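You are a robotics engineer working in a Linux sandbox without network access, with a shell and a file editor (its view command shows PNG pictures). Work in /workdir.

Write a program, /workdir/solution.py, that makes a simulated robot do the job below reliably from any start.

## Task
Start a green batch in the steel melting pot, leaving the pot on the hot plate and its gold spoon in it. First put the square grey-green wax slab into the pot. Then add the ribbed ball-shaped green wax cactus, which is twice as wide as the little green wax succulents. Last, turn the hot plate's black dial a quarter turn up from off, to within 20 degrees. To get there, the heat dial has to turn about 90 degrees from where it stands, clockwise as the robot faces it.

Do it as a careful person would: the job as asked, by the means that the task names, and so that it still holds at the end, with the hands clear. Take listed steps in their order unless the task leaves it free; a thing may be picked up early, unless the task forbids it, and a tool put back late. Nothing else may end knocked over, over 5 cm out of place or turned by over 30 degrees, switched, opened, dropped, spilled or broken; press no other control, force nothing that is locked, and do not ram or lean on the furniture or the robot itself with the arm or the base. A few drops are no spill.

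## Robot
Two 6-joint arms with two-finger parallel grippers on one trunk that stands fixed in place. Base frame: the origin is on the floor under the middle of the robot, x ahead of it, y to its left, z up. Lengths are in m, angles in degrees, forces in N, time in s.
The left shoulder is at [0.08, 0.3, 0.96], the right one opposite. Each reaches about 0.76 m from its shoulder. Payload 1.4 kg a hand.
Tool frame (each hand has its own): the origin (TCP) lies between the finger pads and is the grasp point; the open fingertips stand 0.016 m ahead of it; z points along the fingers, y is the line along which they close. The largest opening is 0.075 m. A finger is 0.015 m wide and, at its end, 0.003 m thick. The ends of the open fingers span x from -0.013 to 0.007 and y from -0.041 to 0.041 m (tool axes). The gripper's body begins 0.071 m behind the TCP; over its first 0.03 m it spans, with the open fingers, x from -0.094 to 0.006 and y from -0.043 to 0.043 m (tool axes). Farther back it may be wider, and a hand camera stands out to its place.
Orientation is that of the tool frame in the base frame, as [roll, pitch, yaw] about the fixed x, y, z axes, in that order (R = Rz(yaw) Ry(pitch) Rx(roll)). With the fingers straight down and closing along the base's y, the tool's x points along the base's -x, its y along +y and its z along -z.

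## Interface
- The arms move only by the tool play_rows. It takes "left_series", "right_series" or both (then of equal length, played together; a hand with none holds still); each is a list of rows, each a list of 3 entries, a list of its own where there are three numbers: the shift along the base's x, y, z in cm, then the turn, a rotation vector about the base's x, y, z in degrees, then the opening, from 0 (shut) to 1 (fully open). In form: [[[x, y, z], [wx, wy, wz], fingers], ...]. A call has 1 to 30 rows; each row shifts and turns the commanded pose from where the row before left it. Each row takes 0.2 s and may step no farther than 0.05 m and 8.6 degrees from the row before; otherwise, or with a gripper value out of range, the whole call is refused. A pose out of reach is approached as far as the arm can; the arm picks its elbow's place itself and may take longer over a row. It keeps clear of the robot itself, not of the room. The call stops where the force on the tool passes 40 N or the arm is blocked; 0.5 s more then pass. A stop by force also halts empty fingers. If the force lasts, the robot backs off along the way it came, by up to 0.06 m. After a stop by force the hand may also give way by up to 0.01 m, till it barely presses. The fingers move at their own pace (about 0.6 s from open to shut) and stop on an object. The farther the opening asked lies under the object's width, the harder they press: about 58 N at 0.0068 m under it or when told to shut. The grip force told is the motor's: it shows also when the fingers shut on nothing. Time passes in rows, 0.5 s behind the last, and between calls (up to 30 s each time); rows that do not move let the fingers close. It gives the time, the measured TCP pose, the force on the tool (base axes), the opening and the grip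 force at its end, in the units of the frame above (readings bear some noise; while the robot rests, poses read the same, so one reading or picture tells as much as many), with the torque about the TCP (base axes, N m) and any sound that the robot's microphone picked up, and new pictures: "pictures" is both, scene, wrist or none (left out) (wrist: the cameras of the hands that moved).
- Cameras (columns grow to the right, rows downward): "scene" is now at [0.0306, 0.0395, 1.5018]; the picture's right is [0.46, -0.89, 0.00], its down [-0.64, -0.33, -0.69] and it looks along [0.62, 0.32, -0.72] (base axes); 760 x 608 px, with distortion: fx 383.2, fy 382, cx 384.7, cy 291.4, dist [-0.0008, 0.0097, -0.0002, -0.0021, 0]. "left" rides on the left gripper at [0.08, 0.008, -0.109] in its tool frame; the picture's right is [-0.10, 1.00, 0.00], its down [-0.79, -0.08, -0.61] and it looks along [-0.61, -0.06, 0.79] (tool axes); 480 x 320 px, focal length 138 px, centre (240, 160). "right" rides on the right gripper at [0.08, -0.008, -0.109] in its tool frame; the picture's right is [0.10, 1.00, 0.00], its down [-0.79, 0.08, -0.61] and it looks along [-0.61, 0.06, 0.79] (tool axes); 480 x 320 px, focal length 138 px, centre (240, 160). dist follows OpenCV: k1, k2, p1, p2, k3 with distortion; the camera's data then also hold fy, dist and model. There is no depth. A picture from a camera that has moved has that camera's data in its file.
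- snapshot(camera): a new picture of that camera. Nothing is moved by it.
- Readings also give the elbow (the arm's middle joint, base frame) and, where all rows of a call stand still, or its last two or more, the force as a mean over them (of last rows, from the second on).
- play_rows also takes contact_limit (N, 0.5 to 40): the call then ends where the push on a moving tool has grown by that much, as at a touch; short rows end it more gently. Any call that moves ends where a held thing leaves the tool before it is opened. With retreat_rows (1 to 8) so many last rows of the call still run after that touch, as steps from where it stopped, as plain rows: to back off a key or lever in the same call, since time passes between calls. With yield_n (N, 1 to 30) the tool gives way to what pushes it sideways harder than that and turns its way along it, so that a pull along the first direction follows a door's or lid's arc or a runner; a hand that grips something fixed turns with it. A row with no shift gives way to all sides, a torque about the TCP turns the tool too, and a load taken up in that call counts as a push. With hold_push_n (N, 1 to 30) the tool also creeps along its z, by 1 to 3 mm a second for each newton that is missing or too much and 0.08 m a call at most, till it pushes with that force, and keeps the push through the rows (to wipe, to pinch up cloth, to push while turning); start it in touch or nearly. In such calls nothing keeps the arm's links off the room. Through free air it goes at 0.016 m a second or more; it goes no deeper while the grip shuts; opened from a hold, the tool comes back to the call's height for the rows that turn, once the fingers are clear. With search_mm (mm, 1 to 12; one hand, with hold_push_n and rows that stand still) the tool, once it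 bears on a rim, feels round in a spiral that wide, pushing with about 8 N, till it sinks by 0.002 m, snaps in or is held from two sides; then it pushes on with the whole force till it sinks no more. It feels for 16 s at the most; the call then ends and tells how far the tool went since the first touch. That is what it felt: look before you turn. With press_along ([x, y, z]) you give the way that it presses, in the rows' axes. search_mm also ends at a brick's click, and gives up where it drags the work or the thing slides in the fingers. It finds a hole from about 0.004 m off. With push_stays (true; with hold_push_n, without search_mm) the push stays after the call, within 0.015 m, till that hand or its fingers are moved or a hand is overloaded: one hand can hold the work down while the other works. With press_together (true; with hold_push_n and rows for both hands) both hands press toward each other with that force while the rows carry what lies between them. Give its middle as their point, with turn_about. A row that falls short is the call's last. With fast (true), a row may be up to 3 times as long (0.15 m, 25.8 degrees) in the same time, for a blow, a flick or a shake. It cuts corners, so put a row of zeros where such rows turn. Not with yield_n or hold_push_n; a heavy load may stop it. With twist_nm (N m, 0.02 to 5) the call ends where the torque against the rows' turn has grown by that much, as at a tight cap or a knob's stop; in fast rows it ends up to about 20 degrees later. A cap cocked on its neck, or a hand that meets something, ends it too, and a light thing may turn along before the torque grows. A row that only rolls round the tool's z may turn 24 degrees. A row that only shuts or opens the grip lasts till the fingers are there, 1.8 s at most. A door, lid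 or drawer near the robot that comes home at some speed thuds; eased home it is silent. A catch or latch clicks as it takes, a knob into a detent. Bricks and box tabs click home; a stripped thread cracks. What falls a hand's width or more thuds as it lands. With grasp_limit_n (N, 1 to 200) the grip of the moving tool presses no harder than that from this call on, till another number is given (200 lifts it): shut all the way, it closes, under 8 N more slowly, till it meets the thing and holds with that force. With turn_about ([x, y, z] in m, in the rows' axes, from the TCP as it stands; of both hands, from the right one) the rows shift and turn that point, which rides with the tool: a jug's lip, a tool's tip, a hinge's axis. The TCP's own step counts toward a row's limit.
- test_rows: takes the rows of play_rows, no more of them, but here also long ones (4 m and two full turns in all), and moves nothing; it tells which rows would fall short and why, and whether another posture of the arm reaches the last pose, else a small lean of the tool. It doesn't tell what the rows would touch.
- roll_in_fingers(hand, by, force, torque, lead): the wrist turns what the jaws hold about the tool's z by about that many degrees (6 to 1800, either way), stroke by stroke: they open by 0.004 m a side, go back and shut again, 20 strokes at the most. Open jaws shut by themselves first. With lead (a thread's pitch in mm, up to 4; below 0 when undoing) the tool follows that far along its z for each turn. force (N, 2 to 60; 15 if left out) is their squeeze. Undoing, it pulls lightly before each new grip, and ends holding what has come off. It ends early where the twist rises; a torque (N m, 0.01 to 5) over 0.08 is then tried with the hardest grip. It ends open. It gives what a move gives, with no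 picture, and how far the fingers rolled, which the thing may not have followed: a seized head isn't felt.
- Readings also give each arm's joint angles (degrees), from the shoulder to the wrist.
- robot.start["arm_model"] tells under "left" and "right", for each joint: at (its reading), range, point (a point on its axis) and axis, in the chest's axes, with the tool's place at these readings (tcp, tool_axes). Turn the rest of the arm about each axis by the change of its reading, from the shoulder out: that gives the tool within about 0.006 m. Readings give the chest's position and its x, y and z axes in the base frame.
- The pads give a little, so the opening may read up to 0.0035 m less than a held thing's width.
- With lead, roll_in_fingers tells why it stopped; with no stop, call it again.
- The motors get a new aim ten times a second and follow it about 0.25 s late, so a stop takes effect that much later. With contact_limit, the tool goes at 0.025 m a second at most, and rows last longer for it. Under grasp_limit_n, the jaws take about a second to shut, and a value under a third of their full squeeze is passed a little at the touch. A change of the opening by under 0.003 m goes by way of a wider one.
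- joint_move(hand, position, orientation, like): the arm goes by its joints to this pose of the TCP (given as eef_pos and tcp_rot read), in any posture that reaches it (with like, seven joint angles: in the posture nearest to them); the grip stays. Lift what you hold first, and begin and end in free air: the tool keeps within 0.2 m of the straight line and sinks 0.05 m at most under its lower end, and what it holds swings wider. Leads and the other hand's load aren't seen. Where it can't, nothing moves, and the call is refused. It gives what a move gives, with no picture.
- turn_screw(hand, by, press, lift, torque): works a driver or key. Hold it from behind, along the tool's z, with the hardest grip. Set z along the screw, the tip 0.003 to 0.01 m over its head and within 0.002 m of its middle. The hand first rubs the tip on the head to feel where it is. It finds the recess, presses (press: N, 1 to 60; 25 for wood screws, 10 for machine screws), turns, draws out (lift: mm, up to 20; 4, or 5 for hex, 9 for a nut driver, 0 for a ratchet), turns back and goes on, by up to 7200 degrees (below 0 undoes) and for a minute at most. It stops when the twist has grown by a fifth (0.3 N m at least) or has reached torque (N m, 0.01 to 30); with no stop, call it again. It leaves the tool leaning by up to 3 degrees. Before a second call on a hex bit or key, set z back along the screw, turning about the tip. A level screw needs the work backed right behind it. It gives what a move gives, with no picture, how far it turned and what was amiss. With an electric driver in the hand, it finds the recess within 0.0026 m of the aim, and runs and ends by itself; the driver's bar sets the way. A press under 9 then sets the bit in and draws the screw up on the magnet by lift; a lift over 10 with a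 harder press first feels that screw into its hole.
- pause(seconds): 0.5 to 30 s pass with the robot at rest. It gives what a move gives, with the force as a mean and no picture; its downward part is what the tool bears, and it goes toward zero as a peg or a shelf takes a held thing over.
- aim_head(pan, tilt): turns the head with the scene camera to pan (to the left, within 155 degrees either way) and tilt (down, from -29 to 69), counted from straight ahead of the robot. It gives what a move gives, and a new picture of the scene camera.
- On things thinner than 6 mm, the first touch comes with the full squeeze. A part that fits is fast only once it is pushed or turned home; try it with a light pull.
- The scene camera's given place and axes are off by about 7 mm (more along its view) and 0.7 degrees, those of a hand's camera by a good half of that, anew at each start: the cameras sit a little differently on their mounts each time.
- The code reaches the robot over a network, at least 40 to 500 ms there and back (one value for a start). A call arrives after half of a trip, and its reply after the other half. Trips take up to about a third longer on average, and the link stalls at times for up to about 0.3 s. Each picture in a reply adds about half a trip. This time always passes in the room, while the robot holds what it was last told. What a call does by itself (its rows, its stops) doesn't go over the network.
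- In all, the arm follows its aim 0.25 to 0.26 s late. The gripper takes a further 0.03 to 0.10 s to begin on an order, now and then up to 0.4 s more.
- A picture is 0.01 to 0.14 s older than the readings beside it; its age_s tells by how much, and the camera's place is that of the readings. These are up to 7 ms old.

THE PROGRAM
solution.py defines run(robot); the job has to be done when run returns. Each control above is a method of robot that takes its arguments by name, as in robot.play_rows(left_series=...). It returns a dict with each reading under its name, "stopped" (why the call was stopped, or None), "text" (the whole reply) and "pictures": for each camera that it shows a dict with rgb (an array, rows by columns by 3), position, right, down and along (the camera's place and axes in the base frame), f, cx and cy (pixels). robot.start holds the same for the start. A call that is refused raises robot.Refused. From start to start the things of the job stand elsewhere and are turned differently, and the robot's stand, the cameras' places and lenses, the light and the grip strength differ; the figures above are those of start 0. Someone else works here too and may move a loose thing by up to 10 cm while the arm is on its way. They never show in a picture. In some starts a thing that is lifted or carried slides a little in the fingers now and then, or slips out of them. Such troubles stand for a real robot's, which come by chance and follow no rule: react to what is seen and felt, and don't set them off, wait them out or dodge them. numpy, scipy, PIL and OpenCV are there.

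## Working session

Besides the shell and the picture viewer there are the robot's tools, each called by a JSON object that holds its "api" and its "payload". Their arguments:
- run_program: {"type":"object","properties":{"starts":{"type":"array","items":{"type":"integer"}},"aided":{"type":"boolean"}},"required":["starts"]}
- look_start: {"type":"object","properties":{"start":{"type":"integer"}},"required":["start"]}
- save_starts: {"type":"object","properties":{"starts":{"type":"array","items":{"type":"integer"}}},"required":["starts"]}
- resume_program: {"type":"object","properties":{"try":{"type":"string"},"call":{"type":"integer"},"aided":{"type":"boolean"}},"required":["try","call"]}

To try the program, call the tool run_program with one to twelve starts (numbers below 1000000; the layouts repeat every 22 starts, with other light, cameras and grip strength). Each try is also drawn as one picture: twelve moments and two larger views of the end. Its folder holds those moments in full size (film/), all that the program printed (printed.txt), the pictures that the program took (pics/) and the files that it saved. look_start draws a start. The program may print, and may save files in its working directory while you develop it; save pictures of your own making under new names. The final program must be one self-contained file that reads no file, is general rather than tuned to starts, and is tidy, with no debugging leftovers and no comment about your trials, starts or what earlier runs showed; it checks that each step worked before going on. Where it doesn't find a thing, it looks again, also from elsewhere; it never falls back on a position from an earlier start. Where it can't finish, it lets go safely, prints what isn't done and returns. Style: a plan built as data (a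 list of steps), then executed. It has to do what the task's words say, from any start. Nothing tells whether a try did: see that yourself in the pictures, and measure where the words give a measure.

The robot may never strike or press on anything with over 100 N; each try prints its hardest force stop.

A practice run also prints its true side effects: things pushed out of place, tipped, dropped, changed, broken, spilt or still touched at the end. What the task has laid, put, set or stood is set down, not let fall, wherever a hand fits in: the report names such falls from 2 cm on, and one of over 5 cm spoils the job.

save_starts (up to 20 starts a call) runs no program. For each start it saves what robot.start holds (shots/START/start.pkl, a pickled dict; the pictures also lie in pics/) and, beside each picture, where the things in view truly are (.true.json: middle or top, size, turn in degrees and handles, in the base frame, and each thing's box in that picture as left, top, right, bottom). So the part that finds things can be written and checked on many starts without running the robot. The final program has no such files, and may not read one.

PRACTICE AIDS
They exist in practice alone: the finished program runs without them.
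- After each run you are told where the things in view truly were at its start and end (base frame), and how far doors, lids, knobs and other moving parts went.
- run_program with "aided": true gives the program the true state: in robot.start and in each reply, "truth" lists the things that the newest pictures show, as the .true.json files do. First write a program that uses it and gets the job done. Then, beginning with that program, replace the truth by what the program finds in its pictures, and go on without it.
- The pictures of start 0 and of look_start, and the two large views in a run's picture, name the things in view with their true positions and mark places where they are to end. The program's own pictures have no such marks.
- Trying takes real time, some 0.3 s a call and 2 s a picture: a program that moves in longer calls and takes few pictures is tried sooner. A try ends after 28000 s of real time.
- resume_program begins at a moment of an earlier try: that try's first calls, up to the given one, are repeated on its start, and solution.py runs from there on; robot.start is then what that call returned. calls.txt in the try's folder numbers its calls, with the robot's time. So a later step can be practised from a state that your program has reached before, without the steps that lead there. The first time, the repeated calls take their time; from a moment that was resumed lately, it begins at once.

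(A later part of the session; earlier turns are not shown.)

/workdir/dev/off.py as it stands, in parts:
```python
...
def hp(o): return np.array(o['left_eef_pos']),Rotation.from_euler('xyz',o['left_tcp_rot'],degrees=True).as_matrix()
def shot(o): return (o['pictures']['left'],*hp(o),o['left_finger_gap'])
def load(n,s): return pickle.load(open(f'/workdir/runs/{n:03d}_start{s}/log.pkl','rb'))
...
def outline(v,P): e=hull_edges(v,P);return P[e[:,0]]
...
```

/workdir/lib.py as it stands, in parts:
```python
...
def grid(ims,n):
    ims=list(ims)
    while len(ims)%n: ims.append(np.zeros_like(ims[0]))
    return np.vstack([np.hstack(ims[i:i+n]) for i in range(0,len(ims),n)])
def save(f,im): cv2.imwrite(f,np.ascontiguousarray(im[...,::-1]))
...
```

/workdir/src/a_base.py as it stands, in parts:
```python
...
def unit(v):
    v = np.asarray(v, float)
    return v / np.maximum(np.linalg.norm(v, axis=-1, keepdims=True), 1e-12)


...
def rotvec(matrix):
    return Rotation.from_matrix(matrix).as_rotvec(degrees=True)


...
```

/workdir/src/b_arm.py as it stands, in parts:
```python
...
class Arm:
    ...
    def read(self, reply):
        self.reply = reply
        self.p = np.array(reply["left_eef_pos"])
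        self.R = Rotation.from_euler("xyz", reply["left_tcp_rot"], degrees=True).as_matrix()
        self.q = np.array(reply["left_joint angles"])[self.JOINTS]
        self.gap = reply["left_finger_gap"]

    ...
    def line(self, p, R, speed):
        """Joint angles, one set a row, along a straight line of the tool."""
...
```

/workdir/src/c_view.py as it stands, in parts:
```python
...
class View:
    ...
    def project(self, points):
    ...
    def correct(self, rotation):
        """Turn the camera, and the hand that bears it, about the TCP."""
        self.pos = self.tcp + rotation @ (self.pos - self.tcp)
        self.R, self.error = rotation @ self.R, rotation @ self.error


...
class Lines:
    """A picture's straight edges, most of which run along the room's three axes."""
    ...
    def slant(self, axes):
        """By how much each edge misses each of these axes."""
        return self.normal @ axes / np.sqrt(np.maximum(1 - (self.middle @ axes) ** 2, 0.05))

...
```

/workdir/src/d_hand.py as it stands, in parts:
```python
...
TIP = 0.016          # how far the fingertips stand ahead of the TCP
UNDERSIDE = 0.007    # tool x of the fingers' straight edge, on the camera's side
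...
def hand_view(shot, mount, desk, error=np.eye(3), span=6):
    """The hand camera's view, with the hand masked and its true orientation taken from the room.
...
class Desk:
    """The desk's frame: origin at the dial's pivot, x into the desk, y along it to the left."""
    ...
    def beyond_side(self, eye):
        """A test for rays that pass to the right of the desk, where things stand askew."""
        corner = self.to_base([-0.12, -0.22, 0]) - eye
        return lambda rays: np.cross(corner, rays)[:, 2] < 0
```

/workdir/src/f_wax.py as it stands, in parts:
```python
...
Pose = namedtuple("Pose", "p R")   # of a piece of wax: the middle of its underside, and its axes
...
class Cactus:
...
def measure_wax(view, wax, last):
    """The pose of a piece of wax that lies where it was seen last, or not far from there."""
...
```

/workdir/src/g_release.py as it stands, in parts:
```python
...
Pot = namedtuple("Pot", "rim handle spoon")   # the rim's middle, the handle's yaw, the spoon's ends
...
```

View /tmp/a.png

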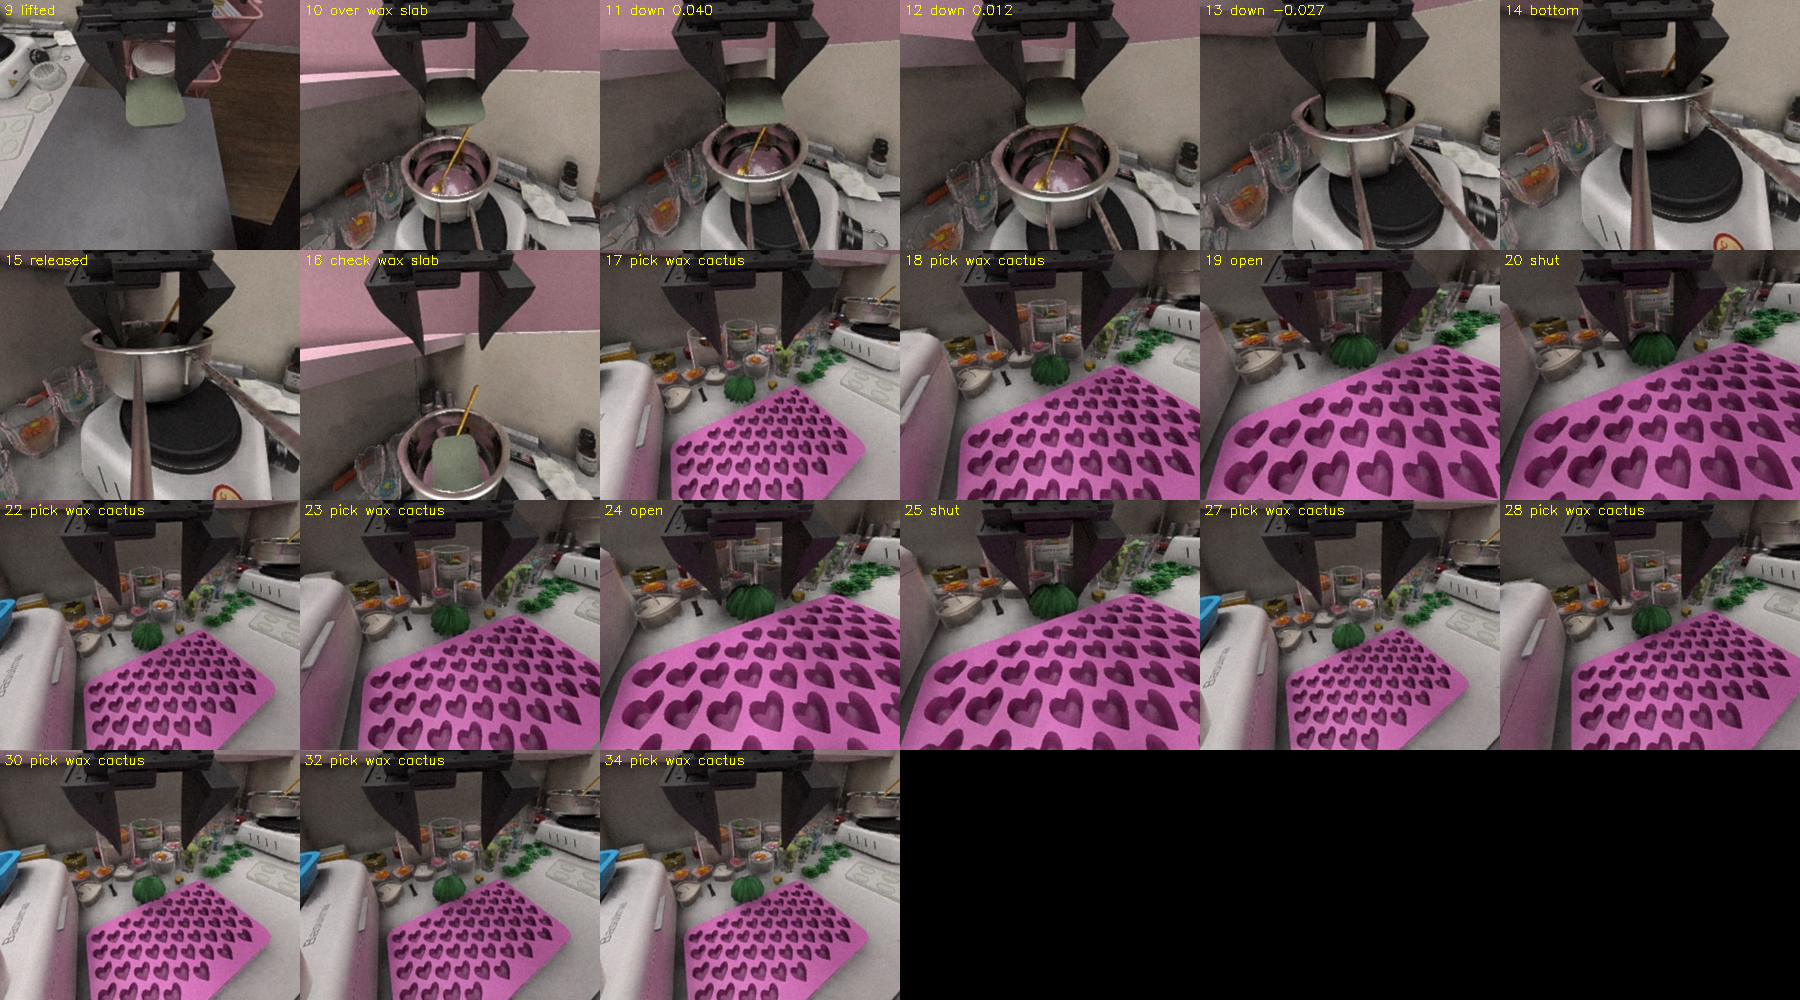

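View /workdir/runs/013_start17/film.png

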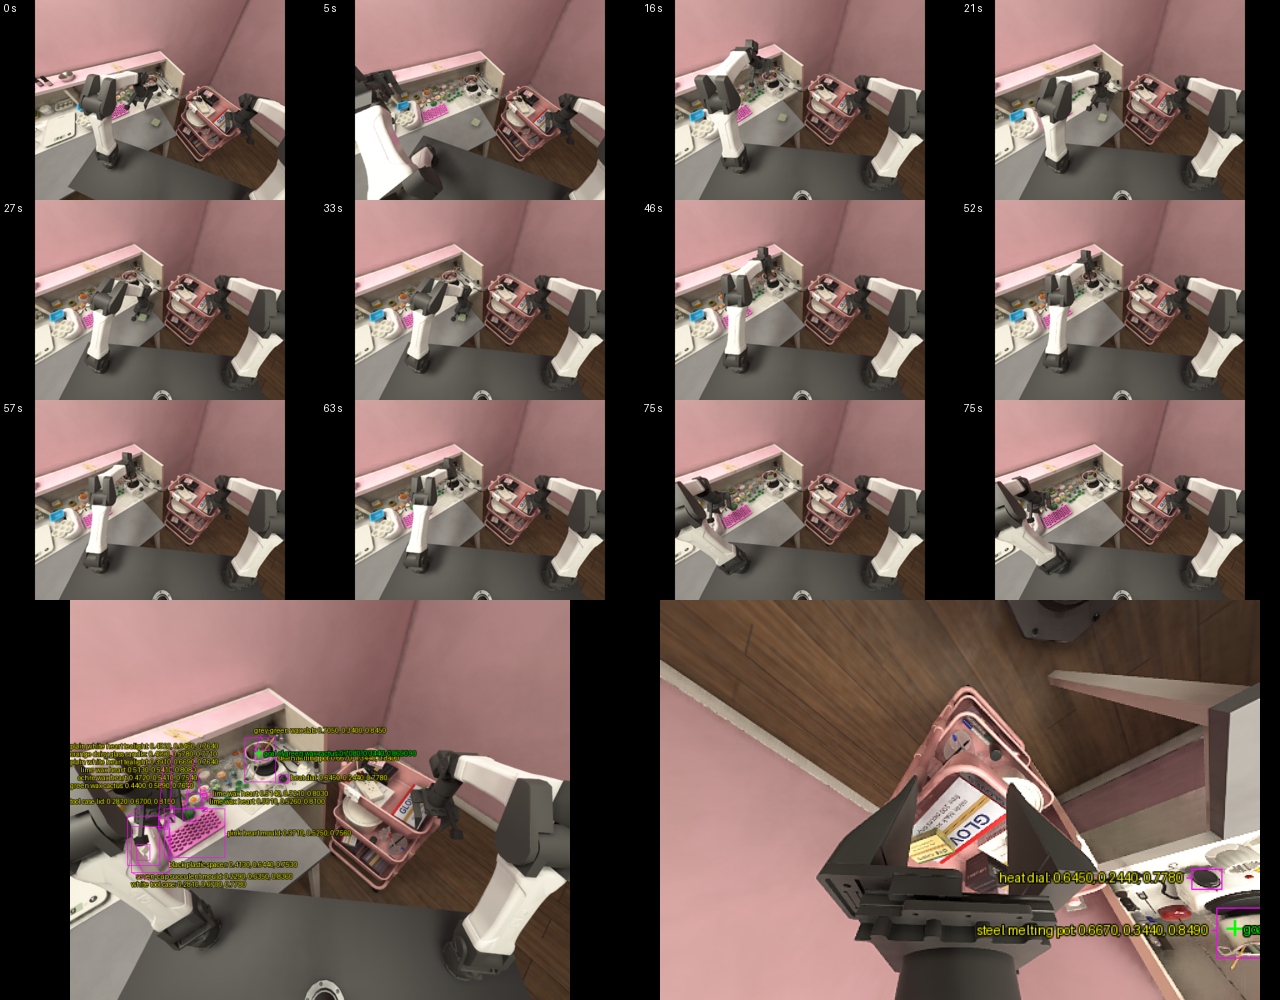

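```bash
cd /workdir; for s in 0 4 14 19; do echo == $s; grep -v "^dial2\|^survey" runs/013_start$s/say.txt | sed 's/ *|.*//' | tr '\n' ';' | sed 's/angle //g'; echo; done
```

```text
== 0
pot [3.5,4.9,1.9] [-1.4,1.5,-0.8];handle 136;look 0.120 [7.5,4.5,-0.7] [0.0,1.2,-0.1];look 0.045 [0.2,-1.4,-0.2] [-0.314,-0.476,-0.254];grip 0.054 22.000 [16.9,-1.2,17.4];lifted 0.054 [17.4,-1.2,18.2];pot [4.8,1.4,1.7] [-0.5,1.8,0.4];plan [0.7,-1.1,-3.1] -0.051 -83.910 0.3862452 [19.4,-3.4,20.3];down 0.040 [0.6,-2.5,2.5] [-0.5,1.4,-0.7] [0.1,-0.3,91.0];down 0.012 [0.0,-0.8,-0.5] [-0.0,1.6,-1.6] [0.9,-0.0,70.7];down -0.026 [-0.4,-0.9,-0.4] [-2.4,0.2,-0.7] [-0.4,-0.4,24.6];bottom [-0.8,0.8,-3.7] [6.0,-0.8,-0.2];pot [-0.8,-0.1,-0.3] [-0.7,1.7,-0.2];share 0.003 0.379;look 0.120 [3.7,8.6,5.9] [-2.8,1.0,-1.0];look 0.045 [2.6,1.1,-2.4] [-2.7,0.1,-1.1];grip 0.049 22.200 [10.8,1.7,19.3];lifted 0.049 [15.2,-0.7,17.6];pot [0.2,2.1,-1.7] [-0.4,1.7,0.1];plan [-8.2,0.4,-3.8] -0.034 -81.737 0.25051725 [15.2,0.5,20.1];down 0.040 [0.5,2.2,0.6] [0.8,1.5,-2.8] [0.3,-0.4,73.2];down 0.012 [-1.3,-1.6,0.1] [-1.1,1.1,0.3] [-0.7,0.5,45.3];down -0.017 False [-2.6,0.4,2.2] [1.3,-0.6,15.6];bottom [3.5,-0.3,4.6] [9.0,-1.2,0.1];pot [0.8,-0.4,0.7] [-0.5,1.7,2.7];share 0.000 0.225;dial0 [-2.5,3.8,7.6] [1.2,1.8,1.6];dial1 [-3.5,-7.9,-0.9] [0.4,1.5,-1.5];-1.942 [0.0];10.629 [12.1];26.365 [27.7];31.169 [31.6];39.894 [41.5];53.621 [54.4];62.434 [62.0];64.349 [64.1];84.740 [86.2];
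== 4
pot [-31.3,-6.3,9.4] [-1.1,3.2,2.3];handle 142;look 0.120 [-13.5,3.2,-2.8] [6.7,-0.3,6.1];look 0.045 [-1.0,-8.6,0.1] [4.7,1.5,5.7];look 0.045 [-2.8,-2.0,0.1] [3.8,2.0,5.7];grip 0.053 23.200 [10.8,-1.3,18.5];lifted 0.053 [10.5,-0.3,19.2];pot [2.2,2.9,2.3] [-2.5,4.8,2.9];plan [-2.5,0.5,-9.4] -0.049 -79.410 0.39631045 [10.3,0.0,21.9];down 0.040 [7.6,-2.1,4.7] [-2.2,3.9,5.5] [-1.7,-1.0,71.2];down 0.012 [1.3,3.4,-2.7] [-2.3,4.2,5.1] [0.0,-0.1,59.6];down -0.025 [-7.9,0.7,-0.3] [-1.7,5.2,2.5] [-0.1,0.1,24.8];bottom [-0.5,0.8,2.8] [3.3,0.2,-2.4];pot [0.8,-2.2,-0.6] [-2.3,3.9,4.8];share 0.001 0.001;look 0.120 [-22.3,3.2,17.9] [-2.8,1.9,3.6];look 0.045 [-0.4,0.6,-4.7] [-3.1,2.6,4.1];grip 0.045 20.800 [16.3,0.4,18.9];the wax cactus slipped out None;look 0.120 [-22.1,3.4,14.9] [-3.3,2.1,4.3];look 0.045 [0.3,0.2,-2.3] [-3.2,2.6,4.6];grip 0.049 23.300 [6.8,-0.3,17.9];lifted 0.049 [6.3,-0.9,23.7];pot [8.9,-3.8,0.3] [-5.2,7.7,-1.1];plan [-2.5,-5.6,-7.7] -0.035 7.322 0.045454722 [6.9,-0.1,25.1];down 0.040 [-3.6,2.7,2.5] [-2.2,4.2,2.9] [-5.1,2.0,57.8];down 0.012 [-1.6,1.7,-3.4] [-0.9,5.8,0.4] [-9.5,2.2,18.8];down -0.017 [5.2,-6.9,-2.9] [-5.0,6.1,2.9] [-8.0,1.8,-3.6];bottom [-0.4,3.8,-3.3] [-15.2,4.7,0.4];pot [30.6,22.5,1.2] [3.9,-1.4,0.5];share 0.000 0.588;dial0 [-29.2,8.7,8.6] [-0.6,1.9,4.0];dial1 [-0.0,-1.0,2.6] [-0.6,2.5,4.1];-0.642 [0.8];26.428 [27.6];64.359 [63.8];90.334 [90.9];
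== 14
pot [18.2,5.4,-3.9] [0.4,-1.3,-0.0];handle 210;look 0.120 [14.0,2.7,-2.8] [-0.418,-0.898,-0.165];look 0.045 [0.7,1.8,0.2] [0.127,-0.688,0.207];grip 0.053 23.100 [12.2,-0.9,19.8];lifted 0.053 [12.5,-0.5,19.7];pot [5.2,-0.3,-1.3] [0.083,-0.867,-0.045];plan [-5.9,-2.5,-12.1] -0.051 -14.237 0.19746739 [11.5,-0.5,19.5];down 0.040 [-0.2,-1.6,1.4] [0.2,-0.6,-2.7] [-0.2,-0.0,92.7];down 0.012 [-0.3,-0.3,0.0] [-0.1,0.0,-2.7] [-0.2,-0.7,64.4];down -0.025 [-0.6,0.4,0.1] [0.088,-0.967,-0.84] [-0.5,-0.2,24.0];bottom [1.1,-0.8,6.6] [-0.5,-0.9,1.2];pot [1.0,2.2,-0.9] [0.745,-0.972,-0.056];share 0.002 0.310;look 0.120 [14.2,3.5,3.3] [-0.0,-1.2,-0.4];look 0.045 [-0.6,0.5,-1.1] [0.922,-0.754,-0.911];grip 0.050 22.100 [9.9,1.4,18.6];lifted 0.050 [12.3,-0.4,21.5];pot [0.3,-1.9,0.1] [0.8,-1.3,0.3];plan [-14.5,-5.3,-9.3] -0.035 -19.410 0.11287412 [12.7,0.0,21.9];down 0.040 [-1.0,-0.1,0.3] [0.166,-0.424,0.036] [-0.6,-0.8,73.4];down 0.012 [0.2,-0.5,0.3] [0.121,-0.776,-0.884] [2.7,-0.2,57.5];down -0.017 [-1.3,-0.2,-0.2] [0.8,-1.2,-0.5] [-0.1,0.1,15.7];bottom [1.1,1.1,4.6] [0.8,-0.1,-0.1];pot [2.6,0.3,-0.7] [0.1,-1.0,-2.4];share 0.000 0.287;dial0 [13.0,-10.1,-1.3] [0.432,-0.88,-0.311];dial1 [0.4,-0.2,-1.1] [1.1,-1.1,-0.2];-2.583 [0.0];17.563 [19.2];28.805 [29.7];41.907 [44.0];61.843 [61.7];74.341 [76.2];83.592 [85.0];
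== 19
pot [-24.6,3.0,3.0] [1.5,2.8,-2.8];handle 127;look 0.120 [-12.7,-5.9,-0.8] [-1.5,1.6,-4.2];look 0.045 [-1.0,3.7,-2.4] [0.4,1.3,-4.6];grip 0.054 21.000 [9.3,0.9,18.4];lifted 0.054 [11.4,0.0,19.9];pot [1.8,2.8,4.0] [1.9,2.7,-2.9];plan [-3.6,3.7,-9.9] -0.050 -94.410 0.33311138 [12.5,0.2,21.3];down 0.040 [-1.8,1.0,1.4] [1.9,2.2,-1.8] [0.8,-0.8,88.4];down 0.012 [1.4,-0.4,-1.2] [0.7,2.9,-1.4] [-0.6,-0.3,60.2];down -0.025 [0.1,-0.3,-0.5] [0.1,1.6,2.0] [-0.4,1.2,23.8];bottom [-0.8,0.5,0.6] [-8.7,-1.1,-1.0];pot [2.5,-2.3,1.7] [2.0,3.1,-1.9];share 0.000 0.324;look 0.120 [-25.5,7.0,11.7] [-0.9,2.4,-3.5];look 0.045 [0.2,1.3,-1.7] [-0.5,2.5,-3.6];grip 0.051 21.500 [7.3,-0.6,17.3];lifted 0.051 [11.6,-0.1,18.9];pot [1.2,-2.1,-3.0] [2.0,2.2,-6.5];plan [-7.0,0.3,-9.8] -0.034 -105.670 0.2844969 [12.6,0.2,18.9];down 0.040 [-3.3,2.5,2.1] [-0.3,1.2,1.8] [0.8,0.2,72.9];down 0.012 [1.9,2.7,-2.0] [-0.2,1.8,4.7] [-1.9,-0.5,29.0];down -0.017 [-1.2,0.2,-2.5] [0.1,0.9,4.4] [-0.3,-0.1,17.9];bottom [0.8,-0.3,2.1] [-0.3,0.2,3.0];pot [-1.4,-2.3,4.1] [2.0,3.2,-0.2];share 0.000 0.364;dial0 [-14.9,15.5,7.2] [2.8,2.9,-2.9];dial1 [1.9,3.8,1.0] [3.1,2.6,-2.9];-3.470 [0.0];11.467 [12.8];28.711 [30.0];41.612 [43.4];60.621 [61.1];73.410 [75.4];88.124 [90.1];
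```

```bash
cd /workdir; cat >> dev/off.py <<'E'
def st(o):
    s=o['state'];return s['mount'],Desk(*s['desk']),s['error'],Pot(*s['pot'])
def draw_lines(v,d,ln):
    im=v.rgb.clip(0,255).astype(np.uint8).copy();im=cv2.resize(im,None,fx=1.3,fy=1.3)
    off=np.abs(ln.slant(d.axes))
    for n,m,l,o,no in zip(ln.normal,ln.middle,ln.length,off,ln.noise):
        t=np.cross(n,m);c=v.project(v.pos+m);e=unit(v.project(v.pos+m+.01*t)-c)*l/2
        col=[(255,0,0),(0,255,0),(0,128,255)][o.argmin()] if o.min()<3*no+.009 else (255,255,255)
        cv2.line(im,tuple(((c-e)*1.3).astype(int)),tuple(((c+e)*1.3).astype(int)),col,1,cv2.LINE_AA)
    return np.ascontiguousarray(im[::-1,::-1])
E
cat > /tmp/a.py <<'E'
exec(open('/workdir/dev/off.py').read())
ims=[]
for s,ids in ((19,('over wax cactus',)),(4,('over wax cactus',)),(17,('over wax slab',))):
    L=load(13,s);i0=[t for t,_ in L].index(ids[0])
    for t,o in L[i0:i0+3]:
        m,d,e,pot=st(o);v=hand_view(shot(o),m,d);im=draw_lines(v,d,Lines(v,d.beyond_side(v.pos)))
        cv2.putText(im,f'{s} {t} {rotvec(v.error).round(1)}',(4,14),0,.5,(255,255,0));ims.append(im)
save('/tmp/a.png',grid(ims,3))
E
python3 /tmp/a.py
```

```text
(no output)
```

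View /tmp/a.png

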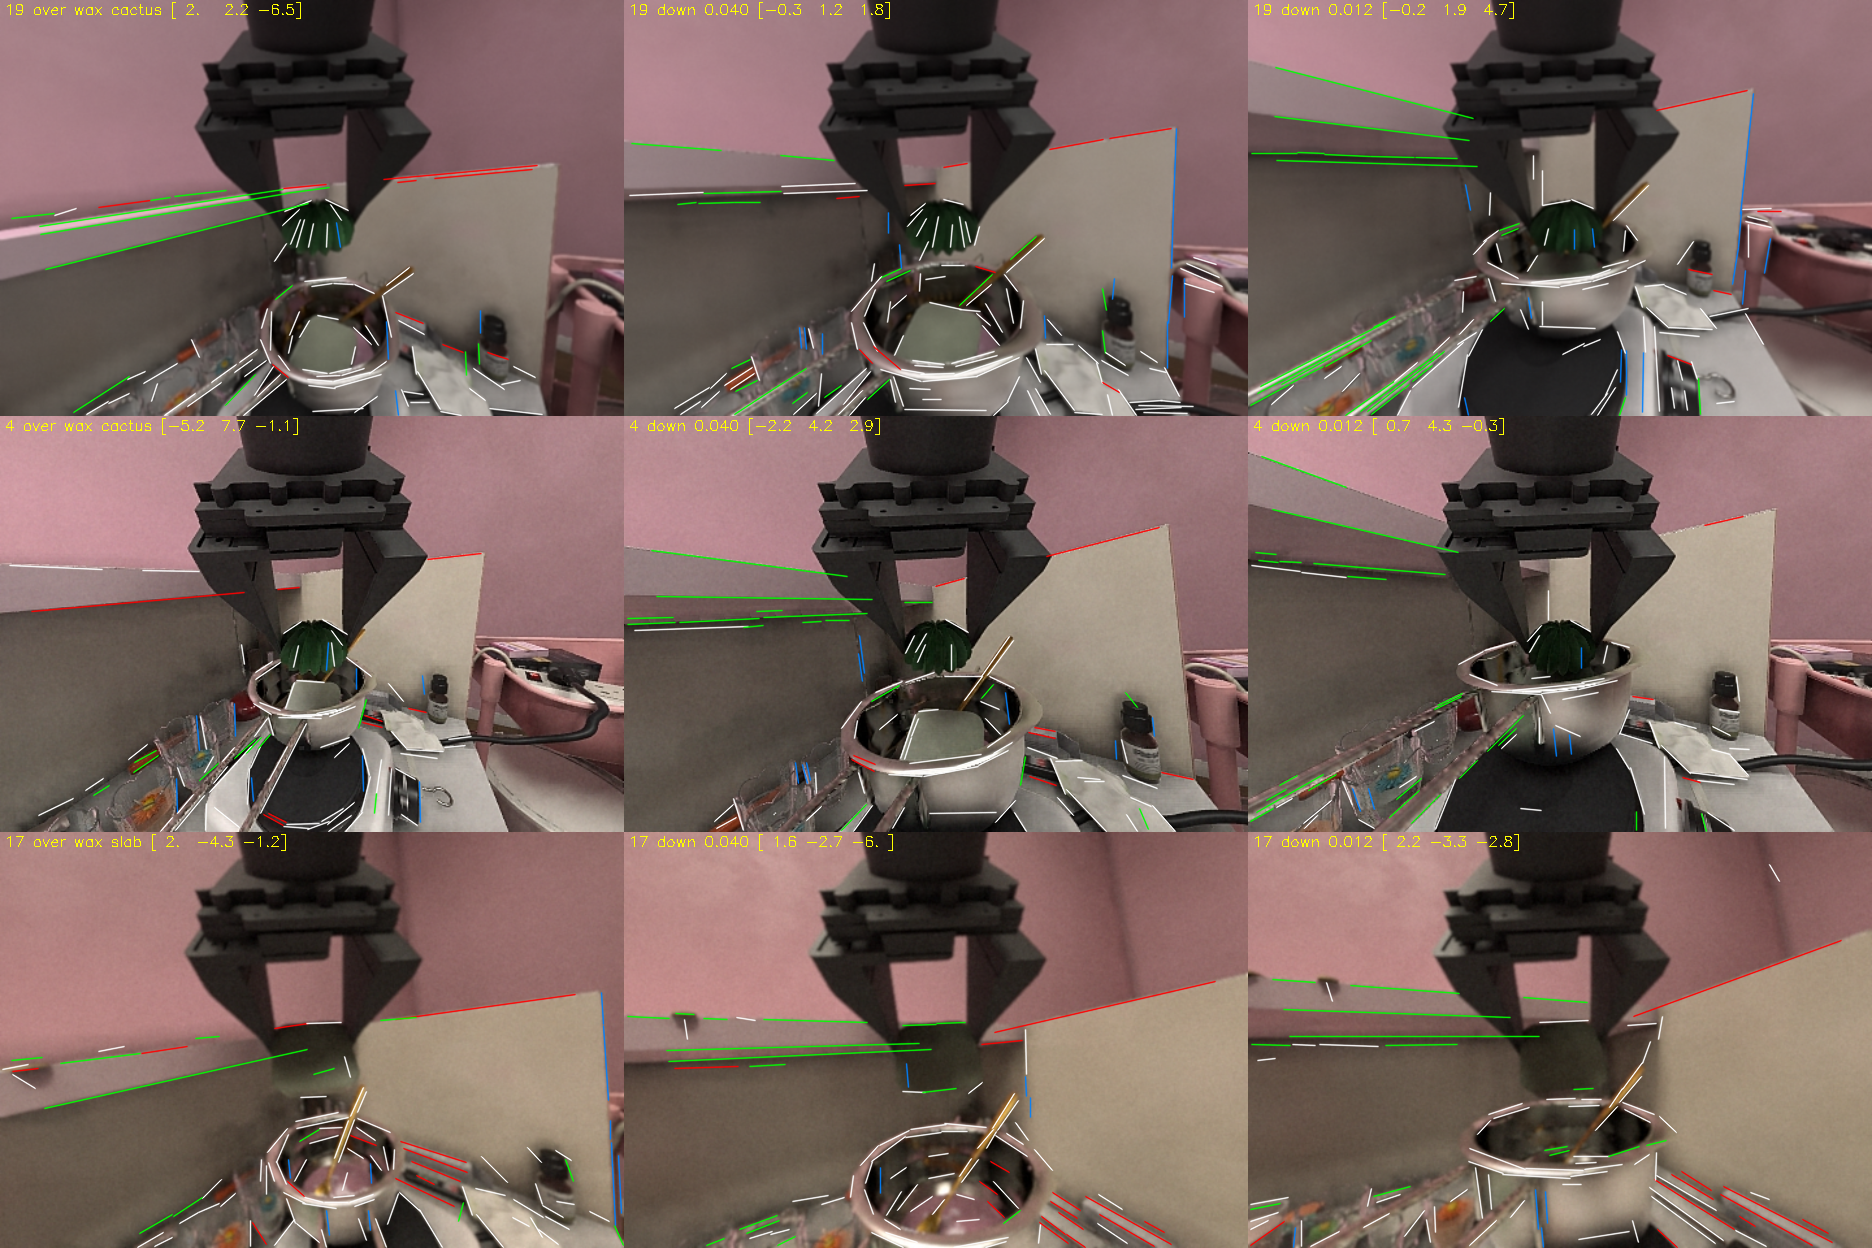

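```bash
cd /workdir; cat > /tmp/a.py <<'E'
exec(open('/workdir/dev/off.py').read())
base=Cactus.outline.copy()
for n,s in ((12,1),(13,0),(13,4),(13,14),(13,16),(13,19)):
    L=load(n,s);i=[t for t,_ in L].index('pick wax cactus')
    out=[]
    for sc in (1,1.04,1.08):
        Cactus.outline=base*sc;P=[]
        e=L[i+2][1]['state']['error']
        for t,o in L[i:i+3]:
            m,d,_,pot=st(o);v=hand_view(shot(o),m,d,e,1);v.correct(e@v.error.T)
            last=Pose(*L[i+2][1]['state']['places']['wax cactus'])
            q=measure_wax(v,Cactus,last);P.append(q.p if q else np.nan*last.p)
        R=hp(o)[1];ax=unit(P[2]-v.pos)
        out.append(f'{sc}: {(P[1]-P[0])@ax*1e3:5.1f} {(P[2]-P[1])@ax*1e3:5.1f} tipz {(v.tcp+e@R@[UNDERSIDE,0,TIP]-P[2])[2]*1e3:5.1f}')
    print(s,' | '.join(out))
E
python3 /tmp/a.py; python3 - <<'E'
import pickle,cv2,numpy as np,sys
sys.path.insert(0,'/workdir');from lib import grid,save
ims=[]
for n,s in ((12,1),(13,0),(13,4),(13,14),(13,16),(13,19)):
    L=pickle.load(open(f'/workdir/runs/{n:03d}_start{s}/log.pkl','rb'));i=[t for t,_ in L].index('pick wax cactus')
    ims.append(cv2.resize(L[i+3][1]['pictures']['left']['rgb'][::-1,::-1][125:205,200:300],None,fx=5,fy=5,interpolation=cv2.INTER_CUBIC))
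    ims[-1]=(255*(ims[-1]/255)**.6).astype(np.uint8);cv2.putText(ims[-1],str(s),(4,14),0,.5,(255,255,0))
save('/tmp/a.png',grid(ims,3))
E
```

```text
1 1:  -0.5   2.1 tipz   5.1 | 1.04:  -3.0   0.8 tipz   8.4 | 1.08:  -5.1  -0.5 tipz  11.6
0 1:   nan   nan tipz   nan | 1.04:   nan   nan tipz   nan | 1.08:   nan   nan tipz   nan
4 1:   3.7   4.6 tipz   6.8 | 1.04:   2.4   3.0 tipz  10.1 | 1.08:   1.3   1.4 tipz  13.4
14 1:  -0.0   3.0 tipz   5.8 | 1.04:  -2.7   1.8 tipz   8.9 | 1.08:  -5.0   0.5 tipz  11.9
16 1:  -0.1   5.6 tipz   7.2 | 1.04:  -1.8   4.2 tipz  10.5 | 1.08:  -3.4   2.4 tipz  13.3
19 1:   1.1  -3.4 tipz   0.6 | 1.04:  -0.3  -4.4 tipz   3.5 | 1.08:  -0.7  -6.7 tipz   6.3
```

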